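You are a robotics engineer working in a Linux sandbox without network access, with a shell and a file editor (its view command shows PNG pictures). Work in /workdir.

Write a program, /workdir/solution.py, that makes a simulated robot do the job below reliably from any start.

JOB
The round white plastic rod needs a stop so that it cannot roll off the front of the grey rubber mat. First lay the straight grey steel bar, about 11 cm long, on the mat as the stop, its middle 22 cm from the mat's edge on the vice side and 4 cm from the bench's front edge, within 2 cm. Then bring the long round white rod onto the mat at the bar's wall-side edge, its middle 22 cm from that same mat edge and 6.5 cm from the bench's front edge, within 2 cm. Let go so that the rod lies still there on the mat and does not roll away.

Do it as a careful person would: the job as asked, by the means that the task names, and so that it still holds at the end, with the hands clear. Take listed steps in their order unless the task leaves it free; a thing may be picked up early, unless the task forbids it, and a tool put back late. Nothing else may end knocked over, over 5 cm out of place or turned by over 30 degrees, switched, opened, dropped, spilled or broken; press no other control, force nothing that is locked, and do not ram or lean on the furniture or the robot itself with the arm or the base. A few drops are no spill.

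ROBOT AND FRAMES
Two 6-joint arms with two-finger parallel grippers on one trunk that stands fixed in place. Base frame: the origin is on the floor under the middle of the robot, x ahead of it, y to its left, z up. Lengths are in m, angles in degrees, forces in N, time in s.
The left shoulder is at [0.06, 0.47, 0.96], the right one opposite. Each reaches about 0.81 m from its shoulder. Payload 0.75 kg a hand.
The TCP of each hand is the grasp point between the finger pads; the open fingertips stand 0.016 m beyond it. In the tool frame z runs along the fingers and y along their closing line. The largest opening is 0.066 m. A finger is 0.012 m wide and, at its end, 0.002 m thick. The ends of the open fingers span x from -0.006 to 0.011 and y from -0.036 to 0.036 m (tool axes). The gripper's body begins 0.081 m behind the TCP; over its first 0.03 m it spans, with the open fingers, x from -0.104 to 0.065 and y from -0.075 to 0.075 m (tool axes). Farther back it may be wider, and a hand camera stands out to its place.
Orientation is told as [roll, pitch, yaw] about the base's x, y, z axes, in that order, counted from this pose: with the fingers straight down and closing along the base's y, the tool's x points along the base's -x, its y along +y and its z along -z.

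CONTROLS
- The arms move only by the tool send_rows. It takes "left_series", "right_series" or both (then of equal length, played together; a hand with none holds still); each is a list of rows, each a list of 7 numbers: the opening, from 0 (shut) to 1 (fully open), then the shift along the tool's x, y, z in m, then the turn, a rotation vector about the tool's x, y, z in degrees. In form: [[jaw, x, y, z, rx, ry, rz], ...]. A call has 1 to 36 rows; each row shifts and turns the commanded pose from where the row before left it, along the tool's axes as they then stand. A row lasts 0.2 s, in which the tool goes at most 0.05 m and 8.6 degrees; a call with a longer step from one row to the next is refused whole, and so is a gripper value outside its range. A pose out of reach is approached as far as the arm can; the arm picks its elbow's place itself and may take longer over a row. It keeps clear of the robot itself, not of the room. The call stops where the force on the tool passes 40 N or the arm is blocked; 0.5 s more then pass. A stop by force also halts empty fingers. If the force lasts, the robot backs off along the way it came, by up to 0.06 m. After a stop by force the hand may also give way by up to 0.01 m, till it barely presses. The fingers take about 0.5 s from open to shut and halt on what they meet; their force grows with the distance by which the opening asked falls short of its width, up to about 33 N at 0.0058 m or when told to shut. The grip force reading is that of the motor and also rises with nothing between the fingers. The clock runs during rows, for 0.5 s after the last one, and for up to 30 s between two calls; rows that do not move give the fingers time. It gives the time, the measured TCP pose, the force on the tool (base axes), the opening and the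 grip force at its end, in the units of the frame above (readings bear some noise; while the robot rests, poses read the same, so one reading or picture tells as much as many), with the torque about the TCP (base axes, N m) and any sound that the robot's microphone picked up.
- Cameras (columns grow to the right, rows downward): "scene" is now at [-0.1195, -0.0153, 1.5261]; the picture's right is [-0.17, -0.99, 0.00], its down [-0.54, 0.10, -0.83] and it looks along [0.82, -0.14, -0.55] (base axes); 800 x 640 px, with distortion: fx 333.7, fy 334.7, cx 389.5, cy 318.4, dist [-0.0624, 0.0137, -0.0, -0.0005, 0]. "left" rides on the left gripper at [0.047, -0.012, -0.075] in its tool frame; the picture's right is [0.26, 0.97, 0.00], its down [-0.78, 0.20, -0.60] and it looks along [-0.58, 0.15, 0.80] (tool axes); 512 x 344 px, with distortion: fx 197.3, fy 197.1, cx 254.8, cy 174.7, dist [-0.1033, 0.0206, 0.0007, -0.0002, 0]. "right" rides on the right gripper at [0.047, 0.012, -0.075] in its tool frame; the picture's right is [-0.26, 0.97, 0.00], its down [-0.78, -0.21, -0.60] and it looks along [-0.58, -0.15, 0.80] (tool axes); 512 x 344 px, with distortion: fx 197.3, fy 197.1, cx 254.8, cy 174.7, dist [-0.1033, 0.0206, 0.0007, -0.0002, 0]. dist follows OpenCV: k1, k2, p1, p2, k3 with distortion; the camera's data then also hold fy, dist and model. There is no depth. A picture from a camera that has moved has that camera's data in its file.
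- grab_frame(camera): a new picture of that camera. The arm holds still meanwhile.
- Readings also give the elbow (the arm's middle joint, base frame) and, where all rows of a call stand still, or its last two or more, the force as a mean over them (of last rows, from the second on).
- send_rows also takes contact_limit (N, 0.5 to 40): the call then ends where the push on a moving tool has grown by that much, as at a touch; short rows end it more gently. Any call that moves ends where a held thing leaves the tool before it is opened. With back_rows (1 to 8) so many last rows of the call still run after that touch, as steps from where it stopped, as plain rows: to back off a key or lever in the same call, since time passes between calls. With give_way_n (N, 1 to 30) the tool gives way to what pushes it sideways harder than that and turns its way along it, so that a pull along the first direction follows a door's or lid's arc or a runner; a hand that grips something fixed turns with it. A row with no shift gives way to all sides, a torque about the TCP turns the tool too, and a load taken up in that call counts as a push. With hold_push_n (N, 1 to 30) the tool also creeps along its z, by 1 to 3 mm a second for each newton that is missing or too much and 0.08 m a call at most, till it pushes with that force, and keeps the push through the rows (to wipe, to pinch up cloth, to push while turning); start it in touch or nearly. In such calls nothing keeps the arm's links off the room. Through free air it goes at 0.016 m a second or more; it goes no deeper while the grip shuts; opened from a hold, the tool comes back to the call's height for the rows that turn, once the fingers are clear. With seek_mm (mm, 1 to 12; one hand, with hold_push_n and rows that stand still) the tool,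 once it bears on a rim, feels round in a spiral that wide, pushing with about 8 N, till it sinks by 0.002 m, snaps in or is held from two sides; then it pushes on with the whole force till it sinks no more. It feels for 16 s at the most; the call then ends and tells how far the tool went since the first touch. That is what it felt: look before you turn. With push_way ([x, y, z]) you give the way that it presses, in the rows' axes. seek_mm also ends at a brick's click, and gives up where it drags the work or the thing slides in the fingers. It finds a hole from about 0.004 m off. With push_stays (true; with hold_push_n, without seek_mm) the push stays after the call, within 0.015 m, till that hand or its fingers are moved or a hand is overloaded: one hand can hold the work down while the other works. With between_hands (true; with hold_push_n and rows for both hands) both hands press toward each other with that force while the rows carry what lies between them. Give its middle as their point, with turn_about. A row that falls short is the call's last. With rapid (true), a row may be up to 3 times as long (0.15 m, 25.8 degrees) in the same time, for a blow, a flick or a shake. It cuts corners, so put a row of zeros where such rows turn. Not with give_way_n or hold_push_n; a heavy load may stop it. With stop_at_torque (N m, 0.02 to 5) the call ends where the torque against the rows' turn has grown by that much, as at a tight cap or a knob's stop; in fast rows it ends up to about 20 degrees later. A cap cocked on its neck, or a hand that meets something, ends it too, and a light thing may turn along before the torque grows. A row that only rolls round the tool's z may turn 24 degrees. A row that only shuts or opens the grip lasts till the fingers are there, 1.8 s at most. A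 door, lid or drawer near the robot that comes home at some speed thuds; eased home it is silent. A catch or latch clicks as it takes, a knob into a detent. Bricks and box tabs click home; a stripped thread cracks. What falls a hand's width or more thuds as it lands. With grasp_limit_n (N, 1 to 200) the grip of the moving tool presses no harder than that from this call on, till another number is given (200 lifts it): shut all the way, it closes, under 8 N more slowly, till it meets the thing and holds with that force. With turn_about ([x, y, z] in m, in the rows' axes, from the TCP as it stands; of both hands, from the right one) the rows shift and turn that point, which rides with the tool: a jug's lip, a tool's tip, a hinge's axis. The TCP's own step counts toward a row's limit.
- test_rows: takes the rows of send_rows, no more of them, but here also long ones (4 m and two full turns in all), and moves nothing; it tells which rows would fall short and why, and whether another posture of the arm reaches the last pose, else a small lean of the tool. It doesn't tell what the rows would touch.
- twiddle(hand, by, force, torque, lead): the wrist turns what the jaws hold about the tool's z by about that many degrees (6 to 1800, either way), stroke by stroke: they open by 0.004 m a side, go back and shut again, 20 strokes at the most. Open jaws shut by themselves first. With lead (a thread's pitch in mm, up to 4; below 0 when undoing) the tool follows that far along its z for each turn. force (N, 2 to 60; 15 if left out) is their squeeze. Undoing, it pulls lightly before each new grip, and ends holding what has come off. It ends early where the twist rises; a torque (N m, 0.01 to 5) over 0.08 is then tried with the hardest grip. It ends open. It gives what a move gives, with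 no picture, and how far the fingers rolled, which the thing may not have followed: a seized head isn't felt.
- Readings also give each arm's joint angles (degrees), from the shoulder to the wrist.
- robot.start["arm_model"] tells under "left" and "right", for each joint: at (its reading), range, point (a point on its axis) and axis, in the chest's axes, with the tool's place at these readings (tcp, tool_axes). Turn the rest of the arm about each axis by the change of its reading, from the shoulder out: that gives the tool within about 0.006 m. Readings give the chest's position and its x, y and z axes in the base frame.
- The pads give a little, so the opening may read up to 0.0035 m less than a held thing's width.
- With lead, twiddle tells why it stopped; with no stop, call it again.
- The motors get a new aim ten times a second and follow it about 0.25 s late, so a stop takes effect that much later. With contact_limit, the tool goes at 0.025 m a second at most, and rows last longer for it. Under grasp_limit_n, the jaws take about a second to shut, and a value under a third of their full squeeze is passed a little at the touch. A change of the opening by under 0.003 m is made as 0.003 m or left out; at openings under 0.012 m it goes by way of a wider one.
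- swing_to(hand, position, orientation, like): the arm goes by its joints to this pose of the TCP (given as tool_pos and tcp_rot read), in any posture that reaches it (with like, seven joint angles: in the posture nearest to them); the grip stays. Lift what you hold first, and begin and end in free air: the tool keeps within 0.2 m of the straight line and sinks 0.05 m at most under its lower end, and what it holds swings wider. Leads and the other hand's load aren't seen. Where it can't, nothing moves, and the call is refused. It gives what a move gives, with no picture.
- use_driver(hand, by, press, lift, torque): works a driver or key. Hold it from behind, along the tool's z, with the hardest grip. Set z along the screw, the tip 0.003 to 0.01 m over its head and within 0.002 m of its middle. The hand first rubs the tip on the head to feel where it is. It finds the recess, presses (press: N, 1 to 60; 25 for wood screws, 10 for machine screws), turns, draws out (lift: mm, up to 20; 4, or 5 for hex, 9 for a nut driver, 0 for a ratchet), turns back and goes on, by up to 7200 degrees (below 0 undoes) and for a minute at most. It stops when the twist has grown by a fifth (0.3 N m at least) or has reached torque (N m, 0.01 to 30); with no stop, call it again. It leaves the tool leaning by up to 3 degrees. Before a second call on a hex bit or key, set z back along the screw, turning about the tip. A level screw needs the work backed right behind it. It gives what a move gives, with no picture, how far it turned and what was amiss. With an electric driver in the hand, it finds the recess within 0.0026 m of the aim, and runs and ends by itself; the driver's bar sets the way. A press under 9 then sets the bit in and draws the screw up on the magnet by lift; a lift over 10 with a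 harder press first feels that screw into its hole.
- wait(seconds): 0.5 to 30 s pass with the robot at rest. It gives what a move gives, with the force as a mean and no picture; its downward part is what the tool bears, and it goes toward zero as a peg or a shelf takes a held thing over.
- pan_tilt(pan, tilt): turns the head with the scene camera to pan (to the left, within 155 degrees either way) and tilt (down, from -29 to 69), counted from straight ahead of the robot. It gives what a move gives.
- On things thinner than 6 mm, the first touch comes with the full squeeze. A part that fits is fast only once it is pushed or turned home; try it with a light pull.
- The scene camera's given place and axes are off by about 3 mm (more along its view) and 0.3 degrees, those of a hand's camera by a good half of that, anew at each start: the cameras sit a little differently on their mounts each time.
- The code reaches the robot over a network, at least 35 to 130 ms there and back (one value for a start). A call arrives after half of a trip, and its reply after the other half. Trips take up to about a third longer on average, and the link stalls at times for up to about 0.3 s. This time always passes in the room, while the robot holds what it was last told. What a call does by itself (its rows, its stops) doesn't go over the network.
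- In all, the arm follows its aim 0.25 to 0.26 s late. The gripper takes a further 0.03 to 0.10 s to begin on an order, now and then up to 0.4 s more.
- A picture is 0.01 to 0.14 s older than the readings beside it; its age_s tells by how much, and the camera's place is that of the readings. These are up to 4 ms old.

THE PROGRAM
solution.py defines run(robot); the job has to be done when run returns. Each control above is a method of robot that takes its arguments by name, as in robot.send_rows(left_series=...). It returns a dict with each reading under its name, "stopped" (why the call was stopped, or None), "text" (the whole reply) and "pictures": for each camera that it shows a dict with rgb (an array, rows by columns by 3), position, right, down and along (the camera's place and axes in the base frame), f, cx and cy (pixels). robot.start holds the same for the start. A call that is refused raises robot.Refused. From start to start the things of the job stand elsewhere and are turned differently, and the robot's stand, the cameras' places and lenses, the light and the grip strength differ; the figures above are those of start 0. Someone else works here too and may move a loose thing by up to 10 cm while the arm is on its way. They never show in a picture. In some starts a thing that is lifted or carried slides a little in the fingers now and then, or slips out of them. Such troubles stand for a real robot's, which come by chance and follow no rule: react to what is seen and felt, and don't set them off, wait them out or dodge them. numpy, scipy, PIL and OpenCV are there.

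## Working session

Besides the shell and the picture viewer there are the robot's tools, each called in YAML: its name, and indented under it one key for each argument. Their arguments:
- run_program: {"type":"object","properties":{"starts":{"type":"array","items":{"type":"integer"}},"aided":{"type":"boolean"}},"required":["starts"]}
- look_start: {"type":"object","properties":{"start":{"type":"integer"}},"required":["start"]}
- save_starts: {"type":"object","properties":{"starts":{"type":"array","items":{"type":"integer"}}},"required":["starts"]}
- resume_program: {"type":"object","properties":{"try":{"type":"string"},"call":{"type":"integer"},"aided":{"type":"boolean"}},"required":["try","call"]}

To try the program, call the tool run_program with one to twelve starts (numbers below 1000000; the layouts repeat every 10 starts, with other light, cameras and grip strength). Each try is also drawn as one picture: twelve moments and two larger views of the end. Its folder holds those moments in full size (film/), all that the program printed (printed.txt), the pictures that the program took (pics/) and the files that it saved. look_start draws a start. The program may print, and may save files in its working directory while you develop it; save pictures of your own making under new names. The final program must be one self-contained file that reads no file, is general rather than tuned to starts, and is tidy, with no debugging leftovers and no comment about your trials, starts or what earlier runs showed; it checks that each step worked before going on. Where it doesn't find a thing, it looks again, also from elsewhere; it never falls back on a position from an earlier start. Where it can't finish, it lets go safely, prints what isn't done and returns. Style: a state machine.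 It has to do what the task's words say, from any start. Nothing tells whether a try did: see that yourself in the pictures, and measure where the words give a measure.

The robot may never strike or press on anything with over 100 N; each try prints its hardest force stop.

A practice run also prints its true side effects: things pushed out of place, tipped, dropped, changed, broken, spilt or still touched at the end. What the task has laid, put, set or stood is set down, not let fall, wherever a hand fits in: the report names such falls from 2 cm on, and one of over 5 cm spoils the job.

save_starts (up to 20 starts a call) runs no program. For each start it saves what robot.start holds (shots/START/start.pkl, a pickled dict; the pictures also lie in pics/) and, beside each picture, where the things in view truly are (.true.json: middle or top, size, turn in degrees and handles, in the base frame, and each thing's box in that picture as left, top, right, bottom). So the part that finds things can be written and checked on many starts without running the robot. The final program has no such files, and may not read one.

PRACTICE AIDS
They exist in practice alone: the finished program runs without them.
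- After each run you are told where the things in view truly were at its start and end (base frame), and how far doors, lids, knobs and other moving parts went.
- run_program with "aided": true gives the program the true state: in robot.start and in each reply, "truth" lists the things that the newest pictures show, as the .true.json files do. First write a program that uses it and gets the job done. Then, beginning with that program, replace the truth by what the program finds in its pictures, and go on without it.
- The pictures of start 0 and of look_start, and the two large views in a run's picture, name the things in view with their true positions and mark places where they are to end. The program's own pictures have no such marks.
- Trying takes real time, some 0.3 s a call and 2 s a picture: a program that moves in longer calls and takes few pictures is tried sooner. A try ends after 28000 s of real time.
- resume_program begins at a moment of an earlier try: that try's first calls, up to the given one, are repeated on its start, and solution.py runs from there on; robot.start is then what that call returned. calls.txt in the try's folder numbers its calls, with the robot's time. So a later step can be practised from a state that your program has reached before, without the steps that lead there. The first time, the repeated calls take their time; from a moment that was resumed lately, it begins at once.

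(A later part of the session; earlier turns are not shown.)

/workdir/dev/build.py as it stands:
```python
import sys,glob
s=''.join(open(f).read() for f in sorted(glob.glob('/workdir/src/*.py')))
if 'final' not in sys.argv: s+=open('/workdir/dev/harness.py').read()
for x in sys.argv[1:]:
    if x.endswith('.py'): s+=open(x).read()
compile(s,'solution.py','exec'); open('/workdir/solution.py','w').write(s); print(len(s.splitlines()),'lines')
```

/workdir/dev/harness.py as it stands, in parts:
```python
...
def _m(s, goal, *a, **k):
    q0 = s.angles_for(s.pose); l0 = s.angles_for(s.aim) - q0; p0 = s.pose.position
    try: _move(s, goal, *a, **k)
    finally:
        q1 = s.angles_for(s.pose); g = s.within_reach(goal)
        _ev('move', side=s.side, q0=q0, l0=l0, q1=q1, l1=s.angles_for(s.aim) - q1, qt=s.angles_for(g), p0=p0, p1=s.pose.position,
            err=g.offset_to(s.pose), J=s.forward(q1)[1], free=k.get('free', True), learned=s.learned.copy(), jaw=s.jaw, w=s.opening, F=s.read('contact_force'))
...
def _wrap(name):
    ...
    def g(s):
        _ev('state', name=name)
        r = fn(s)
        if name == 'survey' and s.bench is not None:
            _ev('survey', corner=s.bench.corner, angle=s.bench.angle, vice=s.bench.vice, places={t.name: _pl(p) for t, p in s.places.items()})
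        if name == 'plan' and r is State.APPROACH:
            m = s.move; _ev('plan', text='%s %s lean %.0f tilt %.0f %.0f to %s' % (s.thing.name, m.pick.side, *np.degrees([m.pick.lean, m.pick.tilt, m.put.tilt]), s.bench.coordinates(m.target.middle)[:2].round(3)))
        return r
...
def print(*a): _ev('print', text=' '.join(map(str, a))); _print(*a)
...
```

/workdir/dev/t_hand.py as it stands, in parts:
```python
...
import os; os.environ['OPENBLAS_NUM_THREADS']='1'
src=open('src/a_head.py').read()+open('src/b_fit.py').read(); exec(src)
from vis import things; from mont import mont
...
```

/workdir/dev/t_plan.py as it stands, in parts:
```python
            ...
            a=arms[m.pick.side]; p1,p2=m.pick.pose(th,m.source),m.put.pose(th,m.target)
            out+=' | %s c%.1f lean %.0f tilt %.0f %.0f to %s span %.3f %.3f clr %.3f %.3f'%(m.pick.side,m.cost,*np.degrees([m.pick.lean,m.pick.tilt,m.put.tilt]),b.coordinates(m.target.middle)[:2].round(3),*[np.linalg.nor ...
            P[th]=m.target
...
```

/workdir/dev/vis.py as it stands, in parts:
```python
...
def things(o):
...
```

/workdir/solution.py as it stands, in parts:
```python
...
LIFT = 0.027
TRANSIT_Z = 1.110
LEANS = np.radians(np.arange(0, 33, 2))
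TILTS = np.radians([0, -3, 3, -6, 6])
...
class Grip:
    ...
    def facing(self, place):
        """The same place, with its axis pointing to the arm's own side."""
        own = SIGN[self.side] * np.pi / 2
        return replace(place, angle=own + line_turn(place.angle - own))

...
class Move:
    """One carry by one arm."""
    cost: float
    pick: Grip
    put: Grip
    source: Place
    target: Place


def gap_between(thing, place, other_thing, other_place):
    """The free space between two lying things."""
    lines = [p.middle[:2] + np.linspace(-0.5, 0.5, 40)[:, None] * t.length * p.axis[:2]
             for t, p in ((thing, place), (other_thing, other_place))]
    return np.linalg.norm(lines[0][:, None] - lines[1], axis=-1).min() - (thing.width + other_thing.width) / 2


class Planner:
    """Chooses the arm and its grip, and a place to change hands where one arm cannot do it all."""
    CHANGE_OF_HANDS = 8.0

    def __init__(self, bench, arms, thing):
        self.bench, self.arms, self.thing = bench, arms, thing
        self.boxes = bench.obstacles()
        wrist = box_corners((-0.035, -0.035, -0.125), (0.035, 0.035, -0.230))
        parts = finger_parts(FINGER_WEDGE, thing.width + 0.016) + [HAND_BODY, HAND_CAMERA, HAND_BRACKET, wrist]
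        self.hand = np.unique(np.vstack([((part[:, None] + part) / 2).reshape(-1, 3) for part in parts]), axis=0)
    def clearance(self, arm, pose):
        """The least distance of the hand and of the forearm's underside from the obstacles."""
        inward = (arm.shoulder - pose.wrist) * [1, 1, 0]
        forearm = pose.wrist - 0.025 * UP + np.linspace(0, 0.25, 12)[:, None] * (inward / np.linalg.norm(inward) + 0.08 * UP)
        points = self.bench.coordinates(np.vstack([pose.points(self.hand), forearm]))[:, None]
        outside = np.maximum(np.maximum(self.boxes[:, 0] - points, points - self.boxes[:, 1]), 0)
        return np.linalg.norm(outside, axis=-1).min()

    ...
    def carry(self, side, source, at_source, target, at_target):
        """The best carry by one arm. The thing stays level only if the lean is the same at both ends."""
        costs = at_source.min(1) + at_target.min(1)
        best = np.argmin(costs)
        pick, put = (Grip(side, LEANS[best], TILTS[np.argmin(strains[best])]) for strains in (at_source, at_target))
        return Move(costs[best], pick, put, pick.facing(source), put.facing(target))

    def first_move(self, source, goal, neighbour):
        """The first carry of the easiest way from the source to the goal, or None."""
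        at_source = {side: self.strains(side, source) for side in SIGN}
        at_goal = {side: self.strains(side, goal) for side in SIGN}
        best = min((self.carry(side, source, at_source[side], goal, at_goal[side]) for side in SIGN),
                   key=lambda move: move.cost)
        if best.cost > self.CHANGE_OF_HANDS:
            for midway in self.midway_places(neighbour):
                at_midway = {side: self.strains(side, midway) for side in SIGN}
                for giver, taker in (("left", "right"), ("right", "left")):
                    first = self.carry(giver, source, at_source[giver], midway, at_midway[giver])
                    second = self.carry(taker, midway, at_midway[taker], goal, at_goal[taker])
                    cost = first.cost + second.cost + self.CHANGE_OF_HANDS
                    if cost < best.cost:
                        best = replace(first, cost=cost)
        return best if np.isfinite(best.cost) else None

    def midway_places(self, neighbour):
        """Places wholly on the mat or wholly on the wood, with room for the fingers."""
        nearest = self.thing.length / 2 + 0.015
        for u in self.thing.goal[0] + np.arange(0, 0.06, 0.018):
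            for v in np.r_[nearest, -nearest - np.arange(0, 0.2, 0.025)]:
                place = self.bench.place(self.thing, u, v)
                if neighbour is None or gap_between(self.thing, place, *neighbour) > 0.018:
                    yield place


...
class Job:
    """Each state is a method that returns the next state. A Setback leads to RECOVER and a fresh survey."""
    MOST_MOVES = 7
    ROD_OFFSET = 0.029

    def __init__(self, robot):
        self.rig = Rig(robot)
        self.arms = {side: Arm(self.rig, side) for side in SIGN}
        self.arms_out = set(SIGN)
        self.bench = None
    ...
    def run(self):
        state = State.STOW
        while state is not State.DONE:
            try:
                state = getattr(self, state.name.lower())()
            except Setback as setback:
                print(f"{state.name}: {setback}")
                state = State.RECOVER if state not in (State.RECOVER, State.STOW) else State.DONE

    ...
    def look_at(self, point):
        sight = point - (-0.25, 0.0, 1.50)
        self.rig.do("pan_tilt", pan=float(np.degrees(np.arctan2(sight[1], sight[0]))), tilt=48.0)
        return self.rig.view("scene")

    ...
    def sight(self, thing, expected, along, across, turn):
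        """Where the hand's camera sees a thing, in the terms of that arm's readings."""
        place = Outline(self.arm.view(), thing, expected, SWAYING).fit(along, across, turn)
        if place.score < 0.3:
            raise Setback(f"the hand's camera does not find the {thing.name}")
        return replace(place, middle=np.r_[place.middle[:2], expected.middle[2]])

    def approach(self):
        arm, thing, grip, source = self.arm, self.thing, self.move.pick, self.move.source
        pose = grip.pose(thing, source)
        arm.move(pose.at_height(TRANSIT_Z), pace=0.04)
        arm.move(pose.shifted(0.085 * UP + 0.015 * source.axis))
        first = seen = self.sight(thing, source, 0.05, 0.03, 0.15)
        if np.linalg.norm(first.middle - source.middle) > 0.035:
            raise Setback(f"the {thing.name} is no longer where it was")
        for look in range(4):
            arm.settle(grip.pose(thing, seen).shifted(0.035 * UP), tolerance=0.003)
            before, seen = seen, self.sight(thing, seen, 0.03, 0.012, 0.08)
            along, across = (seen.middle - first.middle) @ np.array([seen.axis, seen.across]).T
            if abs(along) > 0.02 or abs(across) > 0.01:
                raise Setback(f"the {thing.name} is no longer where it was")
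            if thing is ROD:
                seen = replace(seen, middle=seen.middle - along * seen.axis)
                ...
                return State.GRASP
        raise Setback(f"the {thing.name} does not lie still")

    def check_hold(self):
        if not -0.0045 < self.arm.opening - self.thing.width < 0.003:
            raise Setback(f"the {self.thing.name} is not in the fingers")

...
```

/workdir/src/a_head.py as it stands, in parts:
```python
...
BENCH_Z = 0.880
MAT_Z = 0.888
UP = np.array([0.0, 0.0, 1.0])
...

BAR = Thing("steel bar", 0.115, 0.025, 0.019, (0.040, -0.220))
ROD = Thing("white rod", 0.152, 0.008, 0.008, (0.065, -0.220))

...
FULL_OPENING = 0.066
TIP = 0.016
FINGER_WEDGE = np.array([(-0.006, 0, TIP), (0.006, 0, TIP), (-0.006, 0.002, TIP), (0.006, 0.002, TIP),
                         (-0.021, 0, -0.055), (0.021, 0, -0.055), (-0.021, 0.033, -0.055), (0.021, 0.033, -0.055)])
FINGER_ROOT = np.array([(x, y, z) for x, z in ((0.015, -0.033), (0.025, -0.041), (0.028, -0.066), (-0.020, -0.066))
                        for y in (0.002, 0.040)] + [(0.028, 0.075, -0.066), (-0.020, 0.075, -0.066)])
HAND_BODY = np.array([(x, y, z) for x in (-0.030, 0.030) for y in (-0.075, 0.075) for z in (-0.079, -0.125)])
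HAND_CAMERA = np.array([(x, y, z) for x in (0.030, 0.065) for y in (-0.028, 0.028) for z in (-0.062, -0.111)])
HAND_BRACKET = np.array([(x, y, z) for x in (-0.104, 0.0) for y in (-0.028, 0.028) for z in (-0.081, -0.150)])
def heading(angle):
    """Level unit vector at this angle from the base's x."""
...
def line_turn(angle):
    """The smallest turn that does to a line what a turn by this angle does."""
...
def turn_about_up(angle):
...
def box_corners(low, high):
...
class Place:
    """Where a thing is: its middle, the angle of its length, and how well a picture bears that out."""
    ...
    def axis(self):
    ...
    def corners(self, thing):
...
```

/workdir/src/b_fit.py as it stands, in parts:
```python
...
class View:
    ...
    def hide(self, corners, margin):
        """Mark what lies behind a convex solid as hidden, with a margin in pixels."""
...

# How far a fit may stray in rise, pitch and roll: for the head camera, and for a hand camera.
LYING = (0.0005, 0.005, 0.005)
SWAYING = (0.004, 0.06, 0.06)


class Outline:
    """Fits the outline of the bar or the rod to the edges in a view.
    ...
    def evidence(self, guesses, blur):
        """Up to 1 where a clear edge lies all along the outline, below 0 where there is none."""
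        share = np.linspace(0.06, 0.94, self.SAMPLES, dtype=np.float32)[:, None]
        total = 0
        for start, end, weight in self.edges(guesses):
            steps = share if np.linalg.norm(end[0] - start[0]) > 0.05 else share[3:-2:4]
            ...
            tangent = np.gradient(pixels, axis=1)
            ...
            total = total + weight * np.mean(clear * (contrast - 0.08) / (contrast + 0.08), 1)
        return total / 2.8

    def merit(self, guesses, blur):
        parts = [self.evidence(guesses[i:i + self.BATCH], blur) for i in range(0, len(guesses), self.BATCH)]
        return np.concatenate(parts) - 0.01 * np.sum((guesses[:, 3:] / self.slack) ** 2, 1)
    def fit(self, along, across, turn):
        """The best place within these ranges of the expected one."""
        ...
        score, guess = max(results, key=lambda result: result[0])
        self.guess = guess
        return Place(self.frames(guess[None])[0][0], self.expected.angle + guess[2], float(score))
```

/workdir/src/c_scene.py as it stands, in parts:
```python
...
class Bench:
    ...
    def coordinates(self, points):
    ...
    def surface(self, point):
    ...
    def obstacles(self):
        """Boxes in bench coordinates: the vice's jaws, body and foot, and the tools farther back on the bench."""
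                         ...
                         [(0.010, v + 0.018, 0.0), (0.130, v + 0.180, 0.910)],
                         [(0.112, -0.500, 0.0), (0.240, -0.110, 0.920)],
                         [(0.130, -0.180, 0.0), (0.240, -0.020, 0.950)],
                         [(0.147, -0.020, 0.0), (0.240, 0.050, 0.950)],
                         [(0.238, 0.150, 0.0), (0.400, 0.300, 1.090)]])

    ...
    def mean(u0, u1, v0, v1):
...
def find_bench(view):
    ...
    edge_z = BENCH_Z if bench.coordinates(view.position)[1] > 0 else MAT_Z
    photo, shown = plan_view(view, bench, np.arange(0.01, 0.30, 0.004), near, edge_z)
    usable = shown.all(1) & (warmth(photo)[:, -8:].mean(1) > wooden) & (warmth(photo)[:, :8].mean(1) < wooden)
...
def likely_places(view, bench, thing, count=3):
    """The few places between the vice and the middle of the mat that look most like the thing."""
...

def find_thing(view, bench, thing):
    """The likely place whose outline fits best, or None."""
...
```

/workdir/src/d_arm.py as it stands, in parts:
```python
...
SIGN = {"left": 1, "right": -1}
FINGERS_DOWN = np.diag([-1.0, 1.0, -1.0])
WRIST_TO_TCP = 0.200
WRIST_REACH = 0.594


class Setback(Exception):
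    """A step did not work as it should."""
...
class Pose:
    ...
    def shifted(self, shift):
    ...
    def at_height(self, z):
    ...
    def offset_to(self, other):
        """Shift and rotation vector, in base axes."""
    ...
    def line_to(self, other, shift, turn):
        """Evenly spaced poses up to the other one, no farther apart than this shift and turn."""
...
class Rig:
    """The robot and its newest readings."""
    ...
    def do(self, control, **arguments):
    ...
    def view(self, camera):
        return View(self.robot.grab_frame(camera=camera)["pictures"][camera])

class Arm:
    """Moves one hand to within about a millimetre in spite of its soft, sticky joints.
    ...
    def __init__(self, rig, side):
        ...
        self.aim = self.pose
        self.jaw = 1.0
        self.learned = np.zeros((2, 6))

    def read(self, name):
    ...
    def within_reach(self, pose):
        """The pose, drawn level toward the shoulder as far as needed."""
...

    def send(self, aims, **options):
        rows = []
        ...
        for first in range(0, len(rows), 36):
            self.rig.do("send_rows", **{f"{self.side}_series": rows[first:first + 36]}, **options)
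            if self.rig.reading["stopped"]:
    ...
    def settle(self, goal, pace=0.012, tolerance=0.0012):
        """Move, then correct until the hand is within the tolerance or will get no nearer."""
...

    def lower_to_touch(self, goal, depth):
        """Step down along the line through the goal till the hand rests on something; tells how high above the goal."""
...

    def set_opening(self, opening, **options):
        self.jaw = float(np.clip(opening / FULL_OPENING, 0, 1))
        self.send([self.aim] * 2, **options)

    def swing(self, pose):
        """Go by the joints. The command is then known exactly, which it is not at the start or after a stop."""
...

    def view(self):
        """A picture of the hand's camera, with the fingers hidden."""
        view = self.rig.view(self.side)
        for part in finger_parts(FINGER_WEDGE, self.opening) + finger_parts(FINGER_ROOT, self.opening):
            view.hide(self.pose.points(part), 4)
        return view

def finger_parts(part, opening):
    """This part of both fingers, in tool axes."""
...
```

View /workdir/pics/m.png

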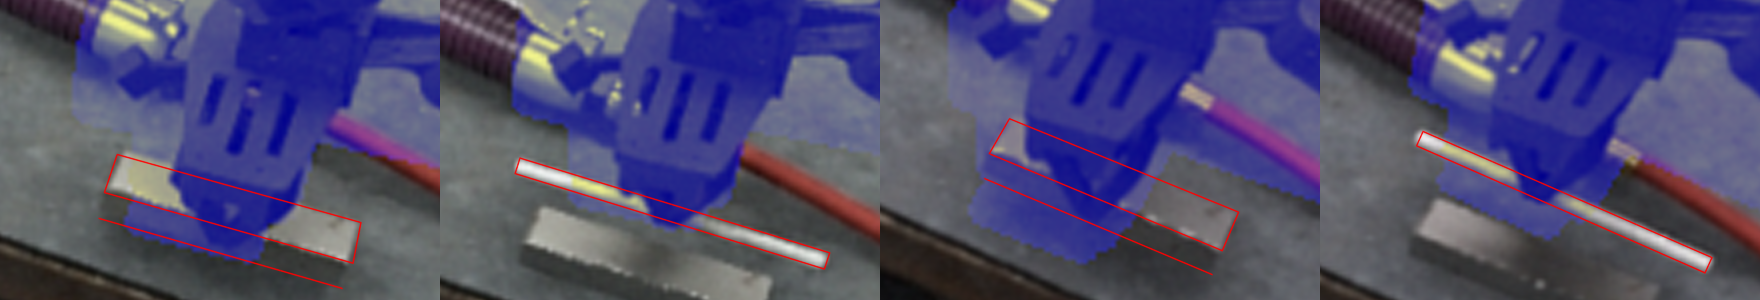

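```bash
cd /workdir && python - <<'E'
import re
def sub(f,a,b):
    s=open(f).read(); assert a in s,(f,a); open(f,'w').write(s.replace(a,b))
# --- score normalised by the visible share
sub('src/b_fit.py','''        """Up to 1 where a clear edge lies all along the outline, below 0 where there is none."""''','''        """Up to 1 where a clear edge lies all along the outline, below 0 where there is none; and the share in view."""''')
sub('src/b_fit.py',"        total = 0\n","        total = shown = 0\n")
sub('src/b_fit.py',"        return total / 2.8\n","            shown = shown + weight * np.mean(clear, 1)\n        return total / 2.8, shown / 2.8\n")
sub('src/b_fit.py',"self.evidence(guesses[i:i + self.BATCH], blur) for","self.evidence(guesses[i:i + self.BATCH], blur)[0] for")
sub('src/b_fit.py',"        self.guess = guess\n","        score /= max(self.evidence(guess[None], 0.8)[1][0], 0.4)\n        self.guess = guess\n")
sub('src/b_fit.py','''# How far a fit may stray in rise, pitch and roll: for the head camera, and for a hand camera.
LYING = (0.0005, 0.005, 0.005)
SWAYING = (0.004, 0.06, 0.06)
''','''# How far a fit may stray in rise, pitch and roll.
LYING = (0.0005, 0.005, 0.005)
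HELD = (0.002, 0.03, 0.01)
FROM_HAND = (0.004, 0.06, 0.06)
''')
sub('src/a_head.py',"(0.040, -0.220)","(0.040, -0.218)"); sub('src/a_head.py',"(0.065, -0.220)","(0.065, -0.218)")
sub('src/c_scene.py',"np.arange(0.01, 0.30, 0.004), near, edge_z","np.arange(0.01, 0.12, 0.002), near, edge_z")
sub('src/c_scene.py','''                         [(0.112, -0.500, 0.0), (0.240, -0.110, 0.920)],
                         [(0.130, -0.180, 0.0), (0.240, -0.020, 0.950)],
                         [(0.147, -0.020, 0.0), (0.240, 0.050, 0.950)],
''','''                         [(0.112, -0.500, 0.0), (0.240, -0.100, 0.920)],
                         [(0.130, -0.180, 0.0), (0.240, -0.050, 0.950)],
                         [(0.150, -0.050, 0.0), (0.240, 0.050, 0.942)],
''')
sub('src/d_arm.py','''    def view(self):
        """A picture of the hand's camera, with the fingers hidden."""
        view = self.rig.view(self.side)
        for part in finger_parts(FINGER_WEDGE, self.opening) + finger_parts(FINGER_ROOT, self.opening):
            view.hide(self.pose.points(part), 4)
''','''    def view(self, camera=None):
        """A picture, by default of the hand's own camera, with the fingers hidden."""
        view = self.rig.view(camera or self.side)
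        for part in finger_parts(FINGER_WEDGE, self.opening) + finger_parts(FINGER_ROOT, self.opening):
            view.hide(self.pose.points(part), 1 if camera else 4)
''')
sub('src/d_arm.py','''    def set_opening(self, opening, **options):
        self.jaw = float(np.clip(opening / FULL_OPENING, 0, 1))
        self.send([self.aim] * 2, **options)
''','''    def set_opening(self, opening):
        self.jaw = float(np.clip(opening / FULL_OPENING, 0, 1))
        self.send([self.aim] * 2)

    def ease_opening(self, opening):
        """Change the opening slowly, so that what a finger pushes gains no speed."""
        count = int(abs(opening - self.jaw * FULL_OPENING) / 0.0032) or 1
        jaws = np.linspace(self.jaw, opening / FULL_OPENING, count + 1)[1:].tolist()
        self.rig.do("send_rows", **{f"{self.side}_series": [[jaw] + [0.0] * 6 for jaw in jaws]})
        self.jaw = jaws[-1]
''')
sub('src/d_arm.py',"def send(self, aims, **options):","def send(self, aims):"); sub('src/d_arm.py',"rows[first:first + 36]}, **options)","rows[first:first + 36]})")
E
cat > src/e_plan.py <<'E'


# ---------------------------------------------------------------- planning

@dataclass(frozen=True)
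class Grip:
    """How a hand holds a thing: leaning and off its middle toward the arm's own side, and tilted a little across it."""
    side: str
    lean: float
    offset: float
    tilt: float

    def facing(self, place):
        """The same place, with its axis pointing to the arm's own side."""
        own = SIGN[self.side] * np.pi / 2
        return replace(place, angle=own + line_turn(place.angle - own))

    def pose(self, thing, place):
        """The fingers around the thing, with their tips on the surface that it lies on."""
        axes = (turn_about_up(place.angle + np.pi) @ FINGERS_DOWN
                @ Rotation.from_euler("XY", [self.tilt, -self.lean]).as_matrix())
        depth = TIP - (thing.height / 2 - 0.006 * np.sin(self.lean)) / np.cos(self.lean)
        return Pose(place.middle + self.offset * place.axis - depth * axes[:, 2], axes)


@dataclass(frozen=True)
class Move:
    """One carry by one arm."""
    cost: float
    pick: Grip
    put: Grip
    source: Place
    target: Place


def gap_between(thing, place, other_thing, other_place):
    """The free space between two lying things."""
    lines = [p.middle[:2] + np.linspace(-0.5, 0.5, 80)[:, None] * t.length * p.axis[:2]
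             for t, p in ((thing, place), (other_thing, other_place))]
    return np.linalg.norm(lines[0][:, None] - lines[1], axis=-1).min() - (thing.width + other_thing.width) / 2


class Planner:
    """Chooses the arm and its grip, and a place to change hands where one arm cannot do it all."""
    CHANGE_OF_HANDS = 5.0
    TILTS = np.radians([0, -3, 3, -6, 6])

    def __init__(self, bench, arms, thing):
        self.bench, self.arms, self.thing = bench, arms, thing
        self.boxes = bench.obstacles()
        self.holds = [(lean, offset) for lean in np.radians(np.arange(0, 33, 2))
                      for offset in ((0.0, 0.02, 0.04) if thing is ROD else (0.0,))]
        wrist = box_corners((-0.035, -0.035, -0.125), (0.035, 0.035, -0.230))
        parts = finger_parts(FINGER_WEDGE, thing.width + 0.016) + [HAND_BODY, HAND_CAMERA, HAND_BRACKET, wrist]
        self.hand = np.unique(np.vstack([((part[:, None] + part) / 2).reshape(-1, 3) for part in parts]), axis=0)

    def clearance(self, arm, pose):
        """The least distance of the hand and of the forearm's underside from the obstacles."""
        inward = (arm.shoulder - pose.wrist) * [1, 1, 0]
        to_elbow = inward / np.linalg.norm(inward) + 0.08 * UP
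        forearm = pose.wrist - 0.025 * UP + np.linspace(0, 0.25, 12)[:, None] * to_elbow
        points = self.bench.coordinates(np.vstack([pose.points(self.hand), forearm]))[:, None]
        outside = np.maximum(np.maximum(self.boxes[:, 0] - points, points - self.boxes[:, 1]), 0)
        return np.linalg.norm(outside, axis=-1).min()

    def strain(self, grip, place):
        """How awkward a grip is at a place: near the end of the reach, near an obstacle, or far from upright."""
        arm, pose = self.arms[grip.side], grip.pose(self.thing, grip.facing(place))
        span = np.linalg.norm(pose.wrist + 0.03 * UP - arm.shoulder)
        if not 0.2 < span < WRIST_REACH - 0.002:
            return np.inf
        clearance = self.clearance(arm, pose)
        if clearance < 0.002:
            return np.inf
        return ((max(span - 0.565, 0) / 0.02) ** 2 + (max(0.02 - clearance, 0) / 0.006) ** 2
                + (np.degrees(grip.lean) / 25) ** 2 + (grip.offset / 0.05) ** 2 + (np.degrees(grip.tilt) / 5) ** 2)

    def strains(self, place):
        return {side: np.array([[self.strain(Grip(side, *hold, tilt), place) for tilt in self.TILTS]
                                for hold in self.holds]) for side in SIGN}

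    def easiest_grip(self, place, tilts=TILTS):
        """The easiest grip at a thing's middle, or None."""
        grips = [Grip(side, lean, 0.0, tilt) for side in SIGN for lean, offset in self.holds if not offset for tilt in tilts]
        strains = [self.strain(grip, place) for grip in grips]
        return grips[np.argmin(strains)] if np.isfinite(min(strains)) else None

    def carry(self, side, source, at_source, target, at_target):
        """The best carry by one arm. The thing stays level only if the lean is the same at both ends."""
        ends = at_source[side], at_target[side]
        costs = ends[0].min(1) + ends[1].min(1)
        best = np.argmin(costs)
        pick, put = (Grip(side, *self.holds[best], self.TILTS[np.argmin(strains[best])]) for strains in ends)
        return Move(costs[best], pick, put, pick.facing(source), put.facing(target))

    def first_move(self, source, goal, neighbour):
        """The first carry of the easiest way from the source to the goal, or None."""
        at_source, at_goal = self.strains(source), self.strains(goal)
        best = min((self.carry(side, source, at_source, goal, at_goal) for side in SIGN), key=lambda move: move.cost)
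        for midway in self.midway_places(source, neighbour) if best.cost > self.CHANGE_OF_HANDS else ():
            at_midway = self.strains(midway)
            for giver, taker in (("left", "right"), ("right", "left")):
                first = self.carry(giver, source, at_source, midway, at_midway)
                cost = first.cost + self.CHANGE_OF_HANDS + self.carry(taker, midway, at_midway, goal, at_goal).cost
                if cost < best.cost:
                    best = replace(first, cost=cost)
        return best if np.isfinite(best.cost) else None

    def midway_places(self, source, neighbour):
        """Places wholly on the mat or wholly on the wood, with room for the fingers."""
        nearest = self.thing.length / 2 + 0.012
        for u in 0.044 + np.arange(4) * 0.016:
            for v in np.r_[nearest, -nearest - np.arange(4) * 0.025]:
                place = self.bench.place(self.thing, u, v)
                if (np.linalg.norm(place.middle - source.middle) > 0.02
                        and gap_between(self.thing, place, *neighbour) > 0.016):
                    yield place
E
cat > src/f_job.py <<'E'


# ---------------------------------------------------------------- the job

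TRANSIT_Z = 1.110
FAR_LOOK = 0.085
NEAR_LOOK = 0.035
LIFT = 0.027
LANE = 0.077

# From the bar's middle to the rod's: with a finger between them, the most that the open hand spans, and at the end.
ROD_LAID = 0.0295
ROD_SPANNED = 0.0335
ROD_SNUG = 0.0225


class State(Enum):
    STOW = auto()
    SURVEY = auto()
    SEARCH = auto()
    PLAN = auto()
    APPROACH = auto()
    GRASP = auto()
    CARRY = auto()
    LINE_UP = auto()
    SET_DOWN = auto()
    RELEASE = auto()
    SNUG = auto()
    RECOVER = auto()
    GIVE_UP = auto()
    DONE = auto()


class Job:
    """Each state is a method that returns the next state. A Setback leads to RECOVER and a fresh survey."""
    MOST_PLANS = 16
    MOST_SETBACKS = 12

    def __init__(self, robot):
        self.rig = Rig(robot)
        self.arms = {side: Arm(self.rig, side) for side in SIGN}
        self.head = np.array(robot.start["pictures"]["scene"]["position"])
        self.bench = None
        self.places = {BAR: None, ROD: None}
        self.rod_from_bar = None
        self.laid = {BAR: 0, ROD: 0}
        self.plans = self.setbacks = self.snugs = 0
        self.arm = self.thing = self.move = self.grasp_pose = self.put_pose = None
        self.trouble = ""

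    def run(self):
        state = State.STOW
        while state is not State.DONE:
            try:
                state = getattr(self, state.name.lower())()
            except Setback as setback:
                self.setbacks += 1
                self.trouble = str(setback)
                print(f"{state.name}: {setback}")
                state = State.RECOVER if self.setbacks < self.MOST_SETBACKS else State.GIVE_UP

    # ---- looking

    def head_view(self, point, aside=0.0, lower=0.0):
        x, y, z = point - self.head
        self.rig.do("pan_tilt", pan=float(np.degrees(np.arctan2(y, x)) * 0.8 + aside),
                    tilt=float(np.clip(np.degrees(np.arctan2(-z, np.hypot(x, y))) + lower, 30, 66)))
        return self.rig.view("scene")

    def sight(self, view, thing, expected, along, across, turn):
        """Where a hand's camera sees a thing, in the terms of that arm's readings."""
        place = Outline(view, thing, expected, FROM_HAND).fit(along, across, turn)
        if place.score < 0.3:
            raise Setback(f"the hand's camera does not find the {thing.name}")
        return replace(place, middle=np.r_[place.middle[:2], expected.middle[2]])

    def wallward(self, place):
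        """The direction across a place that leads to the wall."""
        return place.across * np.sign(place.across @ heading(self.bench.angle))

    def goal(self, thing):
        return self.bench.place(thing, *thing.goal)

    def is_placed(self, thing):
        """The bar counts against the bench, the rod against the bar. Repeated corrections widen the tolerance."""
        place, bar = self.places[thing], self.places[BAR]
        if place is None or bar is None:
            return False
        leeway = 0.004 if self.laid[thing] > 1 else 0.0
        u, v = self.bench.coordinates(place.middle)[:2] - thing.goal
        if thing is BAR:
            askew, in_line = line_turn(place.angle - self.goal(BAR).angle), abs(u) < 0.007 + leeway
        else:
            behind = (place.middle - bar.middle) @ self.wallward(bar)
            askew, in_line = line_turn(place.angle - bar.angle), 0.012 < behind < ROD_SPANNED + 0.002 + leeway
        return in_line and abs(v) < 0.009 + leeway and abs(askew) < np.radians(8)

    # ---- moving

    def reach_over(self, pose):
        """From above, to where the hand's camera has the whole of a thing in view."""
        self.arm.parked = False
        self.arm.move(pose.at_height(TRANSIT_Z), pace=0.04)
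        self.arm.move(pose.shifted(FAR_LOOK * UP + 0.015 * pose.axes[:, 0] * [1, 1, 0]))

    def check_hold(self):
        if not self.arm.holds(self.thing):
            raise Setback(f"the {self.thing.name} is not in the fingers")

    def let_go(self):
        """Open a little and rise straight, so that no finger drags the thing or its neighbour."""
        arm = self.arm
        arm.set_opening(arm.opening + (0.007 if self.thing is ROD else 0.012))
        arm.move(arm.pose.shifted(0.03 * UP), pace=0.006)

    # ---- the states

    def stow(self):
        for arm in self.arms.values():
            arm.park()
        return State.SURVEY

    def survey(self):
        self.places = {BAR: None, ROD: None}
        for aside, lower in ((0, 0), (20, 8), (-20, -8)):
            if self.bench is None:
                self.bench = find_bench(self.head_view(np.array([0.4, 0.0, BENCH_Z]), 2 * aside, lower))
            if self.bench is None:
                continue
            view = self.head_view(self.bench.corner, aside, lower)
            bench = find_bench(view)
            if bench is None:
                continue
            self.bench = bench
            bar = self.places[BAR] = find_thing(view, bench, BAR)
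            rod = self.places[ROD] = find_thing(view, bench, ROD, behind=bar)
            if bar and rod is None and self.rod_from_bar is not None:
                self.places[ROD] = Place(bar.middle + self.rod_from_bar, bar.angle)
            if all(self.places.values()):
                return State.PLAN
        self.trouble = "the bench's front edge and the mat were not found"
        return State.SEARCH if self.bench else State.GIVE_UP

    def search(self):
        self.trouble = "not found"
        return State.GIVE_UP

    def plan(self):
        self.thing = next((thing for thing in (BAR, ROD) if not self.is_placed(thing)), None)
        if self.thing is None and (self.rod_from_bar is not None or self.snugs >= 2):
            print("Done: the bar lies on the mat as the stop, and the rod lies still at its wall side.")
            return State.DONE
        self.plans += 1
        if self.plans > self.MOST_PLANS:
            self.trouble = "too many attempts"
            return State.GIVE_UP
        if self.thing is None:
            return State.SNUG
        self.rod_from_bar = None
        planner = Planner(self.bench, self.arms, self.thing)
        self.move = planner.first_move(self.places[self.thing], self.goal(self.thing), self.neighbour)
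        if self.move is None:
            self.trouble = f"no hand can safely take the {self.thing.name} where it lies"
            return State.GIVE_UP
        self.arm = self.arms[self.move.pick.side]
        return State.APPROACH

    @property
    def neighbour(self):
        other = ROD if self.thing is BAR else BAR
        return other, self.places[other]

    @property
    def is_last_leg(self):
        return np.allclose(self.move.target.middle, self.goal(self.thing).middle)

    def approach(self):
        """Look again and again on the way down, until the thing has kept its place between two near looks."""
        arm, thing, grip, source = self.arm, self.thing, self.move.pick, self.move.source
        self.reach_over(grip.pose(thing, source))
        first = seen = self.sight(arm.view(), thing, source, 0.05, 0.03, 0.15)
        if np.linalg.norm(first.middle - source.middle) > 0.035:
            raise Setback(f"the {thing.name} is no longer where it was")
        for look in range(5):
            arm.settle(grip.pose(thing, seen).shifted(NEAR_LOOK * UP), tolerance=0.003)
            before, seen = seen, self.sight(arm.view(), thing, seen, 0.03, 0.012, 0.08)
            along, across = (seen.middle - first.middle) @ np.array([seen.axis, seen.across]).T
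            if abs(along) > 0.02 or abs(across) > 0.012:
                raise Setback(f"the {thing.name} is no longer where it was")
            if thing is ROD:
                seen = replace(seen, middle=seen.middle - along * seen.axis)
            if look and abs((seen.middle - before.middle) @ seen.across) < 0.0015:
                self.grasp_pose = grip.pose(thing, seen)
                return State.GRASP
        raise Setback(f"the {thing.name} does not lie still")

    def grasp(self):
        arm, thing = self.arm, self.thing
        gap = gap_between(thing, self.move.source, *self.neighbour)
        finger = 0.010 if thing is ROD else 0.004
        arm.set_opening(thing.width + 2 * np.clip((gap - finger) / 2, 0.003, 0.008))
        arm.settle(self.grasp_pose.shifted(0.022 * UP), tolerance=0.002) if gap < 0.02 else None
        arm.touch_down(self.grasp_pose)
        arm.set_opening(0.0)
        self.check_hold()
        return State.CARRY

    def carry(self):
        """Low over the bench, so that a slip does no harm, and along a lane that crosses nothing."""
        arm, thing, move, bench = self.arm, self.thing, self.move, self.bench
        held, planned = arm.pose, move.pick.pose(thing, move.source)
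        twist = planned.offset_to(self.grasp_pose)[5]
        z = max(held.position[2], planned.position[2]) + LIFT
        if bench.surface(move.source.middle) == MAT_Z:
            z -= MAT_Z - BENCH_Z

        def holding_at(grip, u, v, angle):
            pose = grip.pose(thing, replace(bench.place(thing, u, v), angle=angle))
            return Pose(pose.position + held.position - planned.position, turn_about_up(twist) @ pose.axes)

        u, v, _ = bench.coordinates(move.source.middle)
        to_u, to_v, _ = bench.coordinates(move.target.middle)
        self.put_pose = holding_at(move.put, to_u, to_v, move.target.angle)
        if thing is ROD:
            lane, turn_off = max(to_u, LANE) if self.is_last_leg else max(to_u, min(u, LANE)), to_v
        else:
            lane, turn_off = np.clip(u, to_u, max(to_u, LANE)), max(to_v, min(v, -0.07))
        route = [holding_at(move.pick, lane, v, move.target.angle), holding_at(move.put, lane, turn_off, move.target.angle)]
        if thing is BAR or not self.is_last_leg:
            route.append(self.put_pose)
        start = held.at_height(z)
        arm.settle(start, tolerance=0.004)
        self.check_hold()
        for waypoint in route:
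            waypoint = arm.within_reach(waypoint.at_height(z))
            if np.linalg.norm(start.offset_to(waypoint)) > 0.003:
                for pose in start.line_to(waypoint, 0.10, 0.5):
                    arm.move(pose, pace=0.012)
                    self.check_hold()
                start = waypoint
        return State.LINE_UP

    def line_up(self):
        """The head's camera sets the held thing's place along the edge, the hand's camera the rod's beside the bar."""
        arm, thing, move = self.arm, self.thing, self.move
        planned = move.put.pose(thing, move.target)
        still_to_go = self.put_pose.position - arm.pose.position
        expected = replace(move.target, middle=move.target.middle - still_to_go)
        seen = Outline(arm.view("scene"), thing, expected, HELD).fit(0.04, 0.015, 0.08)
        if seen.score > 0.35:
            self.put_pose = self.put_pose.shifted(expected.axis * ((expected.middle - seen.middle) @ expected.axis))
        if thing is BAR or not self.is_last_leg:
            return State.SET_DOWN

        shift = self.put_pose.position - planned.position
        bar = move.put.facing(self.places[BAR])
        bar = replace(bar, middle=bar.middle + shift)
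        abreast = -move.put.offset * move.target.axis
        if move.put.offset:
            arm.move(arm.pose.shifted(abreast), pace=0.012)
        for _ in range(2):
            view = arm.view()
            view.hide(arm.held_corners(ROD, move.put.lean), 3)
            bar = self.sight(view, BAR, bar, 0.012, 0.014, 0.1)
            back, rod = self.wallward(bar), move.target.middle + shift
            rod = rod + back * (ROD_LAID - (rod - bar.middle) @ back)
            self.put_pose = move.put.pose(ROD, Place(rod, bar.angle))
            arm.settle(self.put_pose.shifted(0.019 * UP + abreast), tolerance=0.002)
            self.check_hold()
        return State.SET_DOWN

    def set_down(self):
        self.arm.touch_down(self.put_pose)
        self.check_hold()
        return State.RELEASE

    def release(self):
        self.let_go()
        self.laid[self.thing] += self.is_last_leg
        return State.STOW

    def snug(self):
        """A finger needs room between the two, so the open hand then spans both and eases the rod up to the bar."""
        self.snugs += 1
        grip = Planner(self.bench, self.arms, BAR).easiest_grip(self.places[BAR], tilts=(0.0,))
        if grip is None:
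            return State.PLAN
        arm = self.arm = self.arms[grip.side]
        bar, rod = (grip.facing(self.places[thing]) for thing in (BAR, ROD))
        back = self.wallward(bar)

        def spanning(centre):
            return grip.pose(BAR, replace(bar, middle=bar.middle + centre * back))

        def look(reach):
            view = arm.view()
            new_bar = self.sight(view, BAR, bar, 2 * reach, reach, 0.1)
            expected = replace(rod, middle=rod.middle + new_bar.middle - bar.middle)
            view.hide(new_bar.corners(BAR), 0)
            new_rod = self.sight(view, ROD, expected, 0.012, 0.012, 0.08)
            return new_bar, new_rod, (new_rod.middle - new_bar.middle) @ self.wallward(new_bar)

        along = (rod.middle - bar.middle) @ bar.axis
        self.reach_over(spanning(0.008))
        bar, rod, behind = look(0.02)
        for _ in range(3):
            arm.settle(spanning(0.008).shifted(NEAR_LOOK * UP), tolerance=0.003)
            bar, rod, behind = look(0.01)
            if not ROD_SNUG + 0.003 < behind < ROD_SPANNED + 0.002:
                break
            front, rear = -BAR.width / 2 - 0.001, ROD_SNUG + ROD.width / 2
            centre = max((front + rear) / 2, behind + ROD.width / 2 + 0.004 - FULL_OPENING / 2)
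            arm.touch_down(spanning(centre))
            arm.ease_opening(2 * (centre - front))
            arm.set_opening(FULL_OPENING - 0.008)
            arm.move(arm.pose.shifted(NEAR_LOOK * UP), pace=0.008)
            arm.set_opening(FULL_OPENING)
        self.rig.do("wait", seconds=2.0)
        if abs(look(0.01)[2] - behind) > 0.0015:
            raise Setback("the white rod is not at rest")
        self.rod_from_bar = along * bar.axis + behind * back + UP * (ROD.height - BAR.height) / 2
        return State.STOW

    def recover(self):
        """Set down what is still held, and get the fingers clear."""
        arm = self.arm
        if arm is None or arm.parked:
            return State.STOW
        if self.thing and arm.holds(self.thing):
            arm.lower_to_touch(arm.pose.at_height(BENCH_Z))
            self.let_go()
        elif arm.pose.position[2] < MAT_Z + 0.05:
            arm.move(arm.pose.shifted(0.03 * UP), pace=0.008)
        return State.STOW

    def give_up(self):
        self.setbacks = -1
        try:
            self.recover()
            self.stow()
        except Setback as setback:
            print(f"The hands could not be stowed: {setback}")
        undone = " and the ".join(thing.name for thing in (BAR, ROD) if not self.is_placed(thing))
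        print(f"Not done: laying the {undone} ({self.trouble})." if undone else f"Not confirmed: {self.trouble}.")
        return State.DONE


def run(robot):
    Job(robot).run()
E
python - <<'E'
def sub(f,a,b):
    s=open(f).read(); assert a in s,(f,a); open(f,'w').write(s.replace(a,b))
s=open('/workdir/src/d_arm.py').read()
a=s.index("    def lower_to_touch"); b=s.index("    def set_opening")
s=s[:a]+'''    def lower_to_touch(self, lowest):
        """Step straight down toward this pose until the hand rests on something."""
        step = 0.003
        for z in np.arange(self.pose.position[2] - step, lowest.position[2], -step):
            self.move(lowest.at_height(z), free=False)
            if self.pose.position[2] - z > 0.0035:
                return
        raise Setback("the hand found nothing to rest on")

    def touch_down(self, pose):
        """Come down on a pose whose true height is known to about a centimetre."""
        self.settle(pose.shifted(0.013 * UP))
        self.lower_to_touch(pose.shifted(-0.020 * UP))
        if self.pose.position[2] > pose.position[2] + 0.012:
            raise Setback("the hand does not come down to the surface")

'''+s[b:]
a=s.index("    def swing"); b=s.index("    def view(self, camera=None)")
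s=s[:a]+'''    def park(self):
        """Rise and go out of the head camera's way. The last swing makes the command known exactly."""
        if self.parked:
            return
        if self.pose.position[2] < TRANSIT_Z - 0.02:
            self.move(self.pose.at_height(TRANSIT_Z))
        yaw = -90.0 * SIGN[self.side]
        park = Pose(self.shoulder + (0.22, 0.0, 0.18), turn_about_up(np.radians(yaw)) @ FINGERS_DOWN)
        self.jaw = 1.0
        self.move(park, pace=0.04)
        self.rig.do("swing_to", hand=self.side, position=park.position.tolist(), orientation=[0.0, 0.0, yaw])
        self.aim = self.pose if self.rig.reading["stopped"] else park
        self.parked = True

    def holds(self, thing):
        return self.jaw == 0 and -0.0045 < self.opening - thing.width < 0.004

    def held_corners(self, thing, lean):
        """A box around wherever along its length a held thing may be."""
        half = np.array([0.8 * thing.length, thing.width / 2, thing.height / 2 + 0.002])
        level = Rotation.from_euler("Y", lean).apply(box_corners(-half, half))
        return self.pose.points(level + (0, 0, TIP - thing.height / 2))

'''+s[b:]
s=s.replace("        self.jaw = 1.0\n        self.learned","        self.jaw = 1.0\n        self.parked = False\n        self.learned").replace("WRIST_REACH = 0.594\n","WRIST_REACH = 0.594\nTRANSIT_Z = 1.110\n")
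open('/workdir/src/d_arm.py','w').write(s)
sub('/workdir/src/f_job.py',"TRANSIT_Z = 1.110\n","")
s=open('/workdir/src/c_scene.py').read()
a=s.index("def find_thing")
s=s[:a]+'''def find_thing(view, bench, thing, behind=None):
    """The likely place whose outline fits best, or None. The bar may hide some of a rod that lies behind it."""
    likely = likely_places(view, bench, thing)
    if behind:
        view.hide(behind.corners(BAR), 0)
    found = []
    for guess in likely:
        place = Outline(view, thing, guess, LYING).fit(0.012, 0.008, 0.08)
        if place.score > 0.35:
            found.append(replace(place, score=place.score + guess.score))
    best = max(found, key=lambda place: place.score, default=None)
    return best if best and best.score > (1.3 if thing is ROD else 0.95) else None
'''
open('/workdir/src/c_scene.py','w').write(s)
sub('/workdir/dev/harness.py',"'%s %s lean %.0f tilt %.0f %.0f to %s' % (s.thing.name, m.pick.side,","'%s %s off %.2f lean %.0f tilt %.0f %.0f to %s' % (s.thing.name, m.pick.side, m.pick.offset,")
sub('/workdir/dev/t_plan.py',"' | %s c%.1f lean","' | %s off %.2f c%.1f lean"); sub('/workdir/dev/t_plan.py',"%(m.pick.side,m.cost","%(m.pick.side,m.pick.offset,m.cost")
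E
python dev/t_plan.py; python dev/build.py
```

```text
0 bar | left off 0.00 c6.8 lean 6 tilt 0 0 to [0.06 0.07] span 0.565 0.566 clr 0.046 0.039 | right off 0.00 c1.7 lean 22 tilt 0 0 to [ 0.04  -0.218] span 0.573 0.393 clr 0.023 0.034 0.5s
0 rod | right off 0.02 c2.9 lean 26 tilt 0 0 to [ 0.065 -0.218] span 0.574 0.401 clr 0.051 0.018 0.1s
1 bar | left off 0.00 c0.3 lean 8 tilt 0 0 to [ 0.04  -0.218] span 0.401 0.475 clr 0.018 0.032 0.0s
1 rod | left off 0.00 c0.1 lean 0 tilt 0 0 to [ 0.065 -0.218] span 0.315 0.512 clr 0.066 0.018 0.1s
2 bar | left off 0.00 c0.1 lean 4 tilt 0 0 to [ 0.04  -0.218] span 0.445 0.552 clr 0.021 0.034 0.1s
2 rod | left off 0.00 c0.2 lean 4 tilt 0 0 to [ 0.065 -0.218] span 0.369 0.567 clr 0.046 0.018 0.1s
3 bar | left off 0.00 c0.1 lean 6 tilt 0 0 to [ 0.04  -0.218] span 0.384 0.481 clr 0.019 0.034 0.0s
3 rod | left off 0.00 c0.1 lean 0 tilt 0 0 to [ 0.065 -0.218] span 0.315 0.512 clr 0.066 0.018 0.1s
4 bar | left off 0.00 c8.3 lean 22 tilt 0 0 to [ 0.044 -0.12 ] span 0.514 0.574 clr 0.037 0.020 | right off 0.00 c1.5 lean 20 tilt 0 0 to [ 0.04  -0.218] span 0.575 0.509 clr 0.022 0.034 0.4s
4 rod | left off 0.02 c14.2 lean 14 tilt 0 -3 to [ 0.076 -0.088] span 0.439 0.574 clr 0.027 0.016 | right off 0.02 c7.4 lean 24 tilt 6 0 to [ 0.065 -0.218] span 0.578 0.507 clr 0.009 0.017 1.5s
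5 bar | left off 0.00 c0.0 lean 0 tilt 0 0 to [ 0.04  -0.218] span 0.459 0.563 clr 0.033 0.034 0.0s
5 rod | left off 0.00 c0.2 lean 4 tilt 0 0 to [ 0.065 -0.218] span 0.354 0.567 clr 0.044 0.018 0.1s
6 bar | left off 0.00 c9.2 lean 30 tilt 0 -3 to [ 0.044 -0.07 ] span 0.544 0.581 clr 0.025 0.038 | right off 0.00 c0.3 lean 10 tilt 0 0 to [ 0.04  -0.218] span 0.567 0.477 clr 0.030 0.034 0.4s
6 rod | right off 0.04 c6.2 lean 32 tilt 3 0 to [ 0.065 -0.218] span 0.586 0.445 clr 0.032 0.018 0.8s
7 bar | left off 0.00 c0.0 lean 0 tilt 0 0 to [ 0.04  -0.218] span 0.335 0.471 clr 0.040 0.034 0.1s
7 rod | left off 0.00 c0.1 lean 0 tilt 0 0 to [ 0.065 -0.218] span 0.277 0.483 clr 0.055 0.018 0.2s
8 bar | left off 0.00 c11.8 lean 24 tilt 3 -6 to [ 0.044 -0.07 ] span 0.486 0.591 clr 0.014 0.041 | right off 0.00 c0.3 lean 10 tilt 0 0 to [ 0.04  -0.218] span 0.567 0.477 clr 0.030 0.034 0.6s
8 rod | right off 0.04 c4.8 lean 28 tilt 3 0 to [ 0.065 -0.218] span 0.579 0.451 clr 0.051 0.018 0.2s
9 bar | left off 0.00 c16.2 lean 28 tilt -3 -3 to [0.092 0.07 ] span 0.579 0.590 clr 0.017 0.023 | right off 0.00 c5.6 lean 18 tilt 6 0 to [ 0.04  -0.218] span 0.589 0.427 clr 0.012 0.034 0.9s
9 rod | right off 0.02 c2.6 lean 22 tilt 3 0 to [ 0.065 -0.218] span 0.574 0.441 clr 0.038 0.018 0.2s
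1185 lines
```

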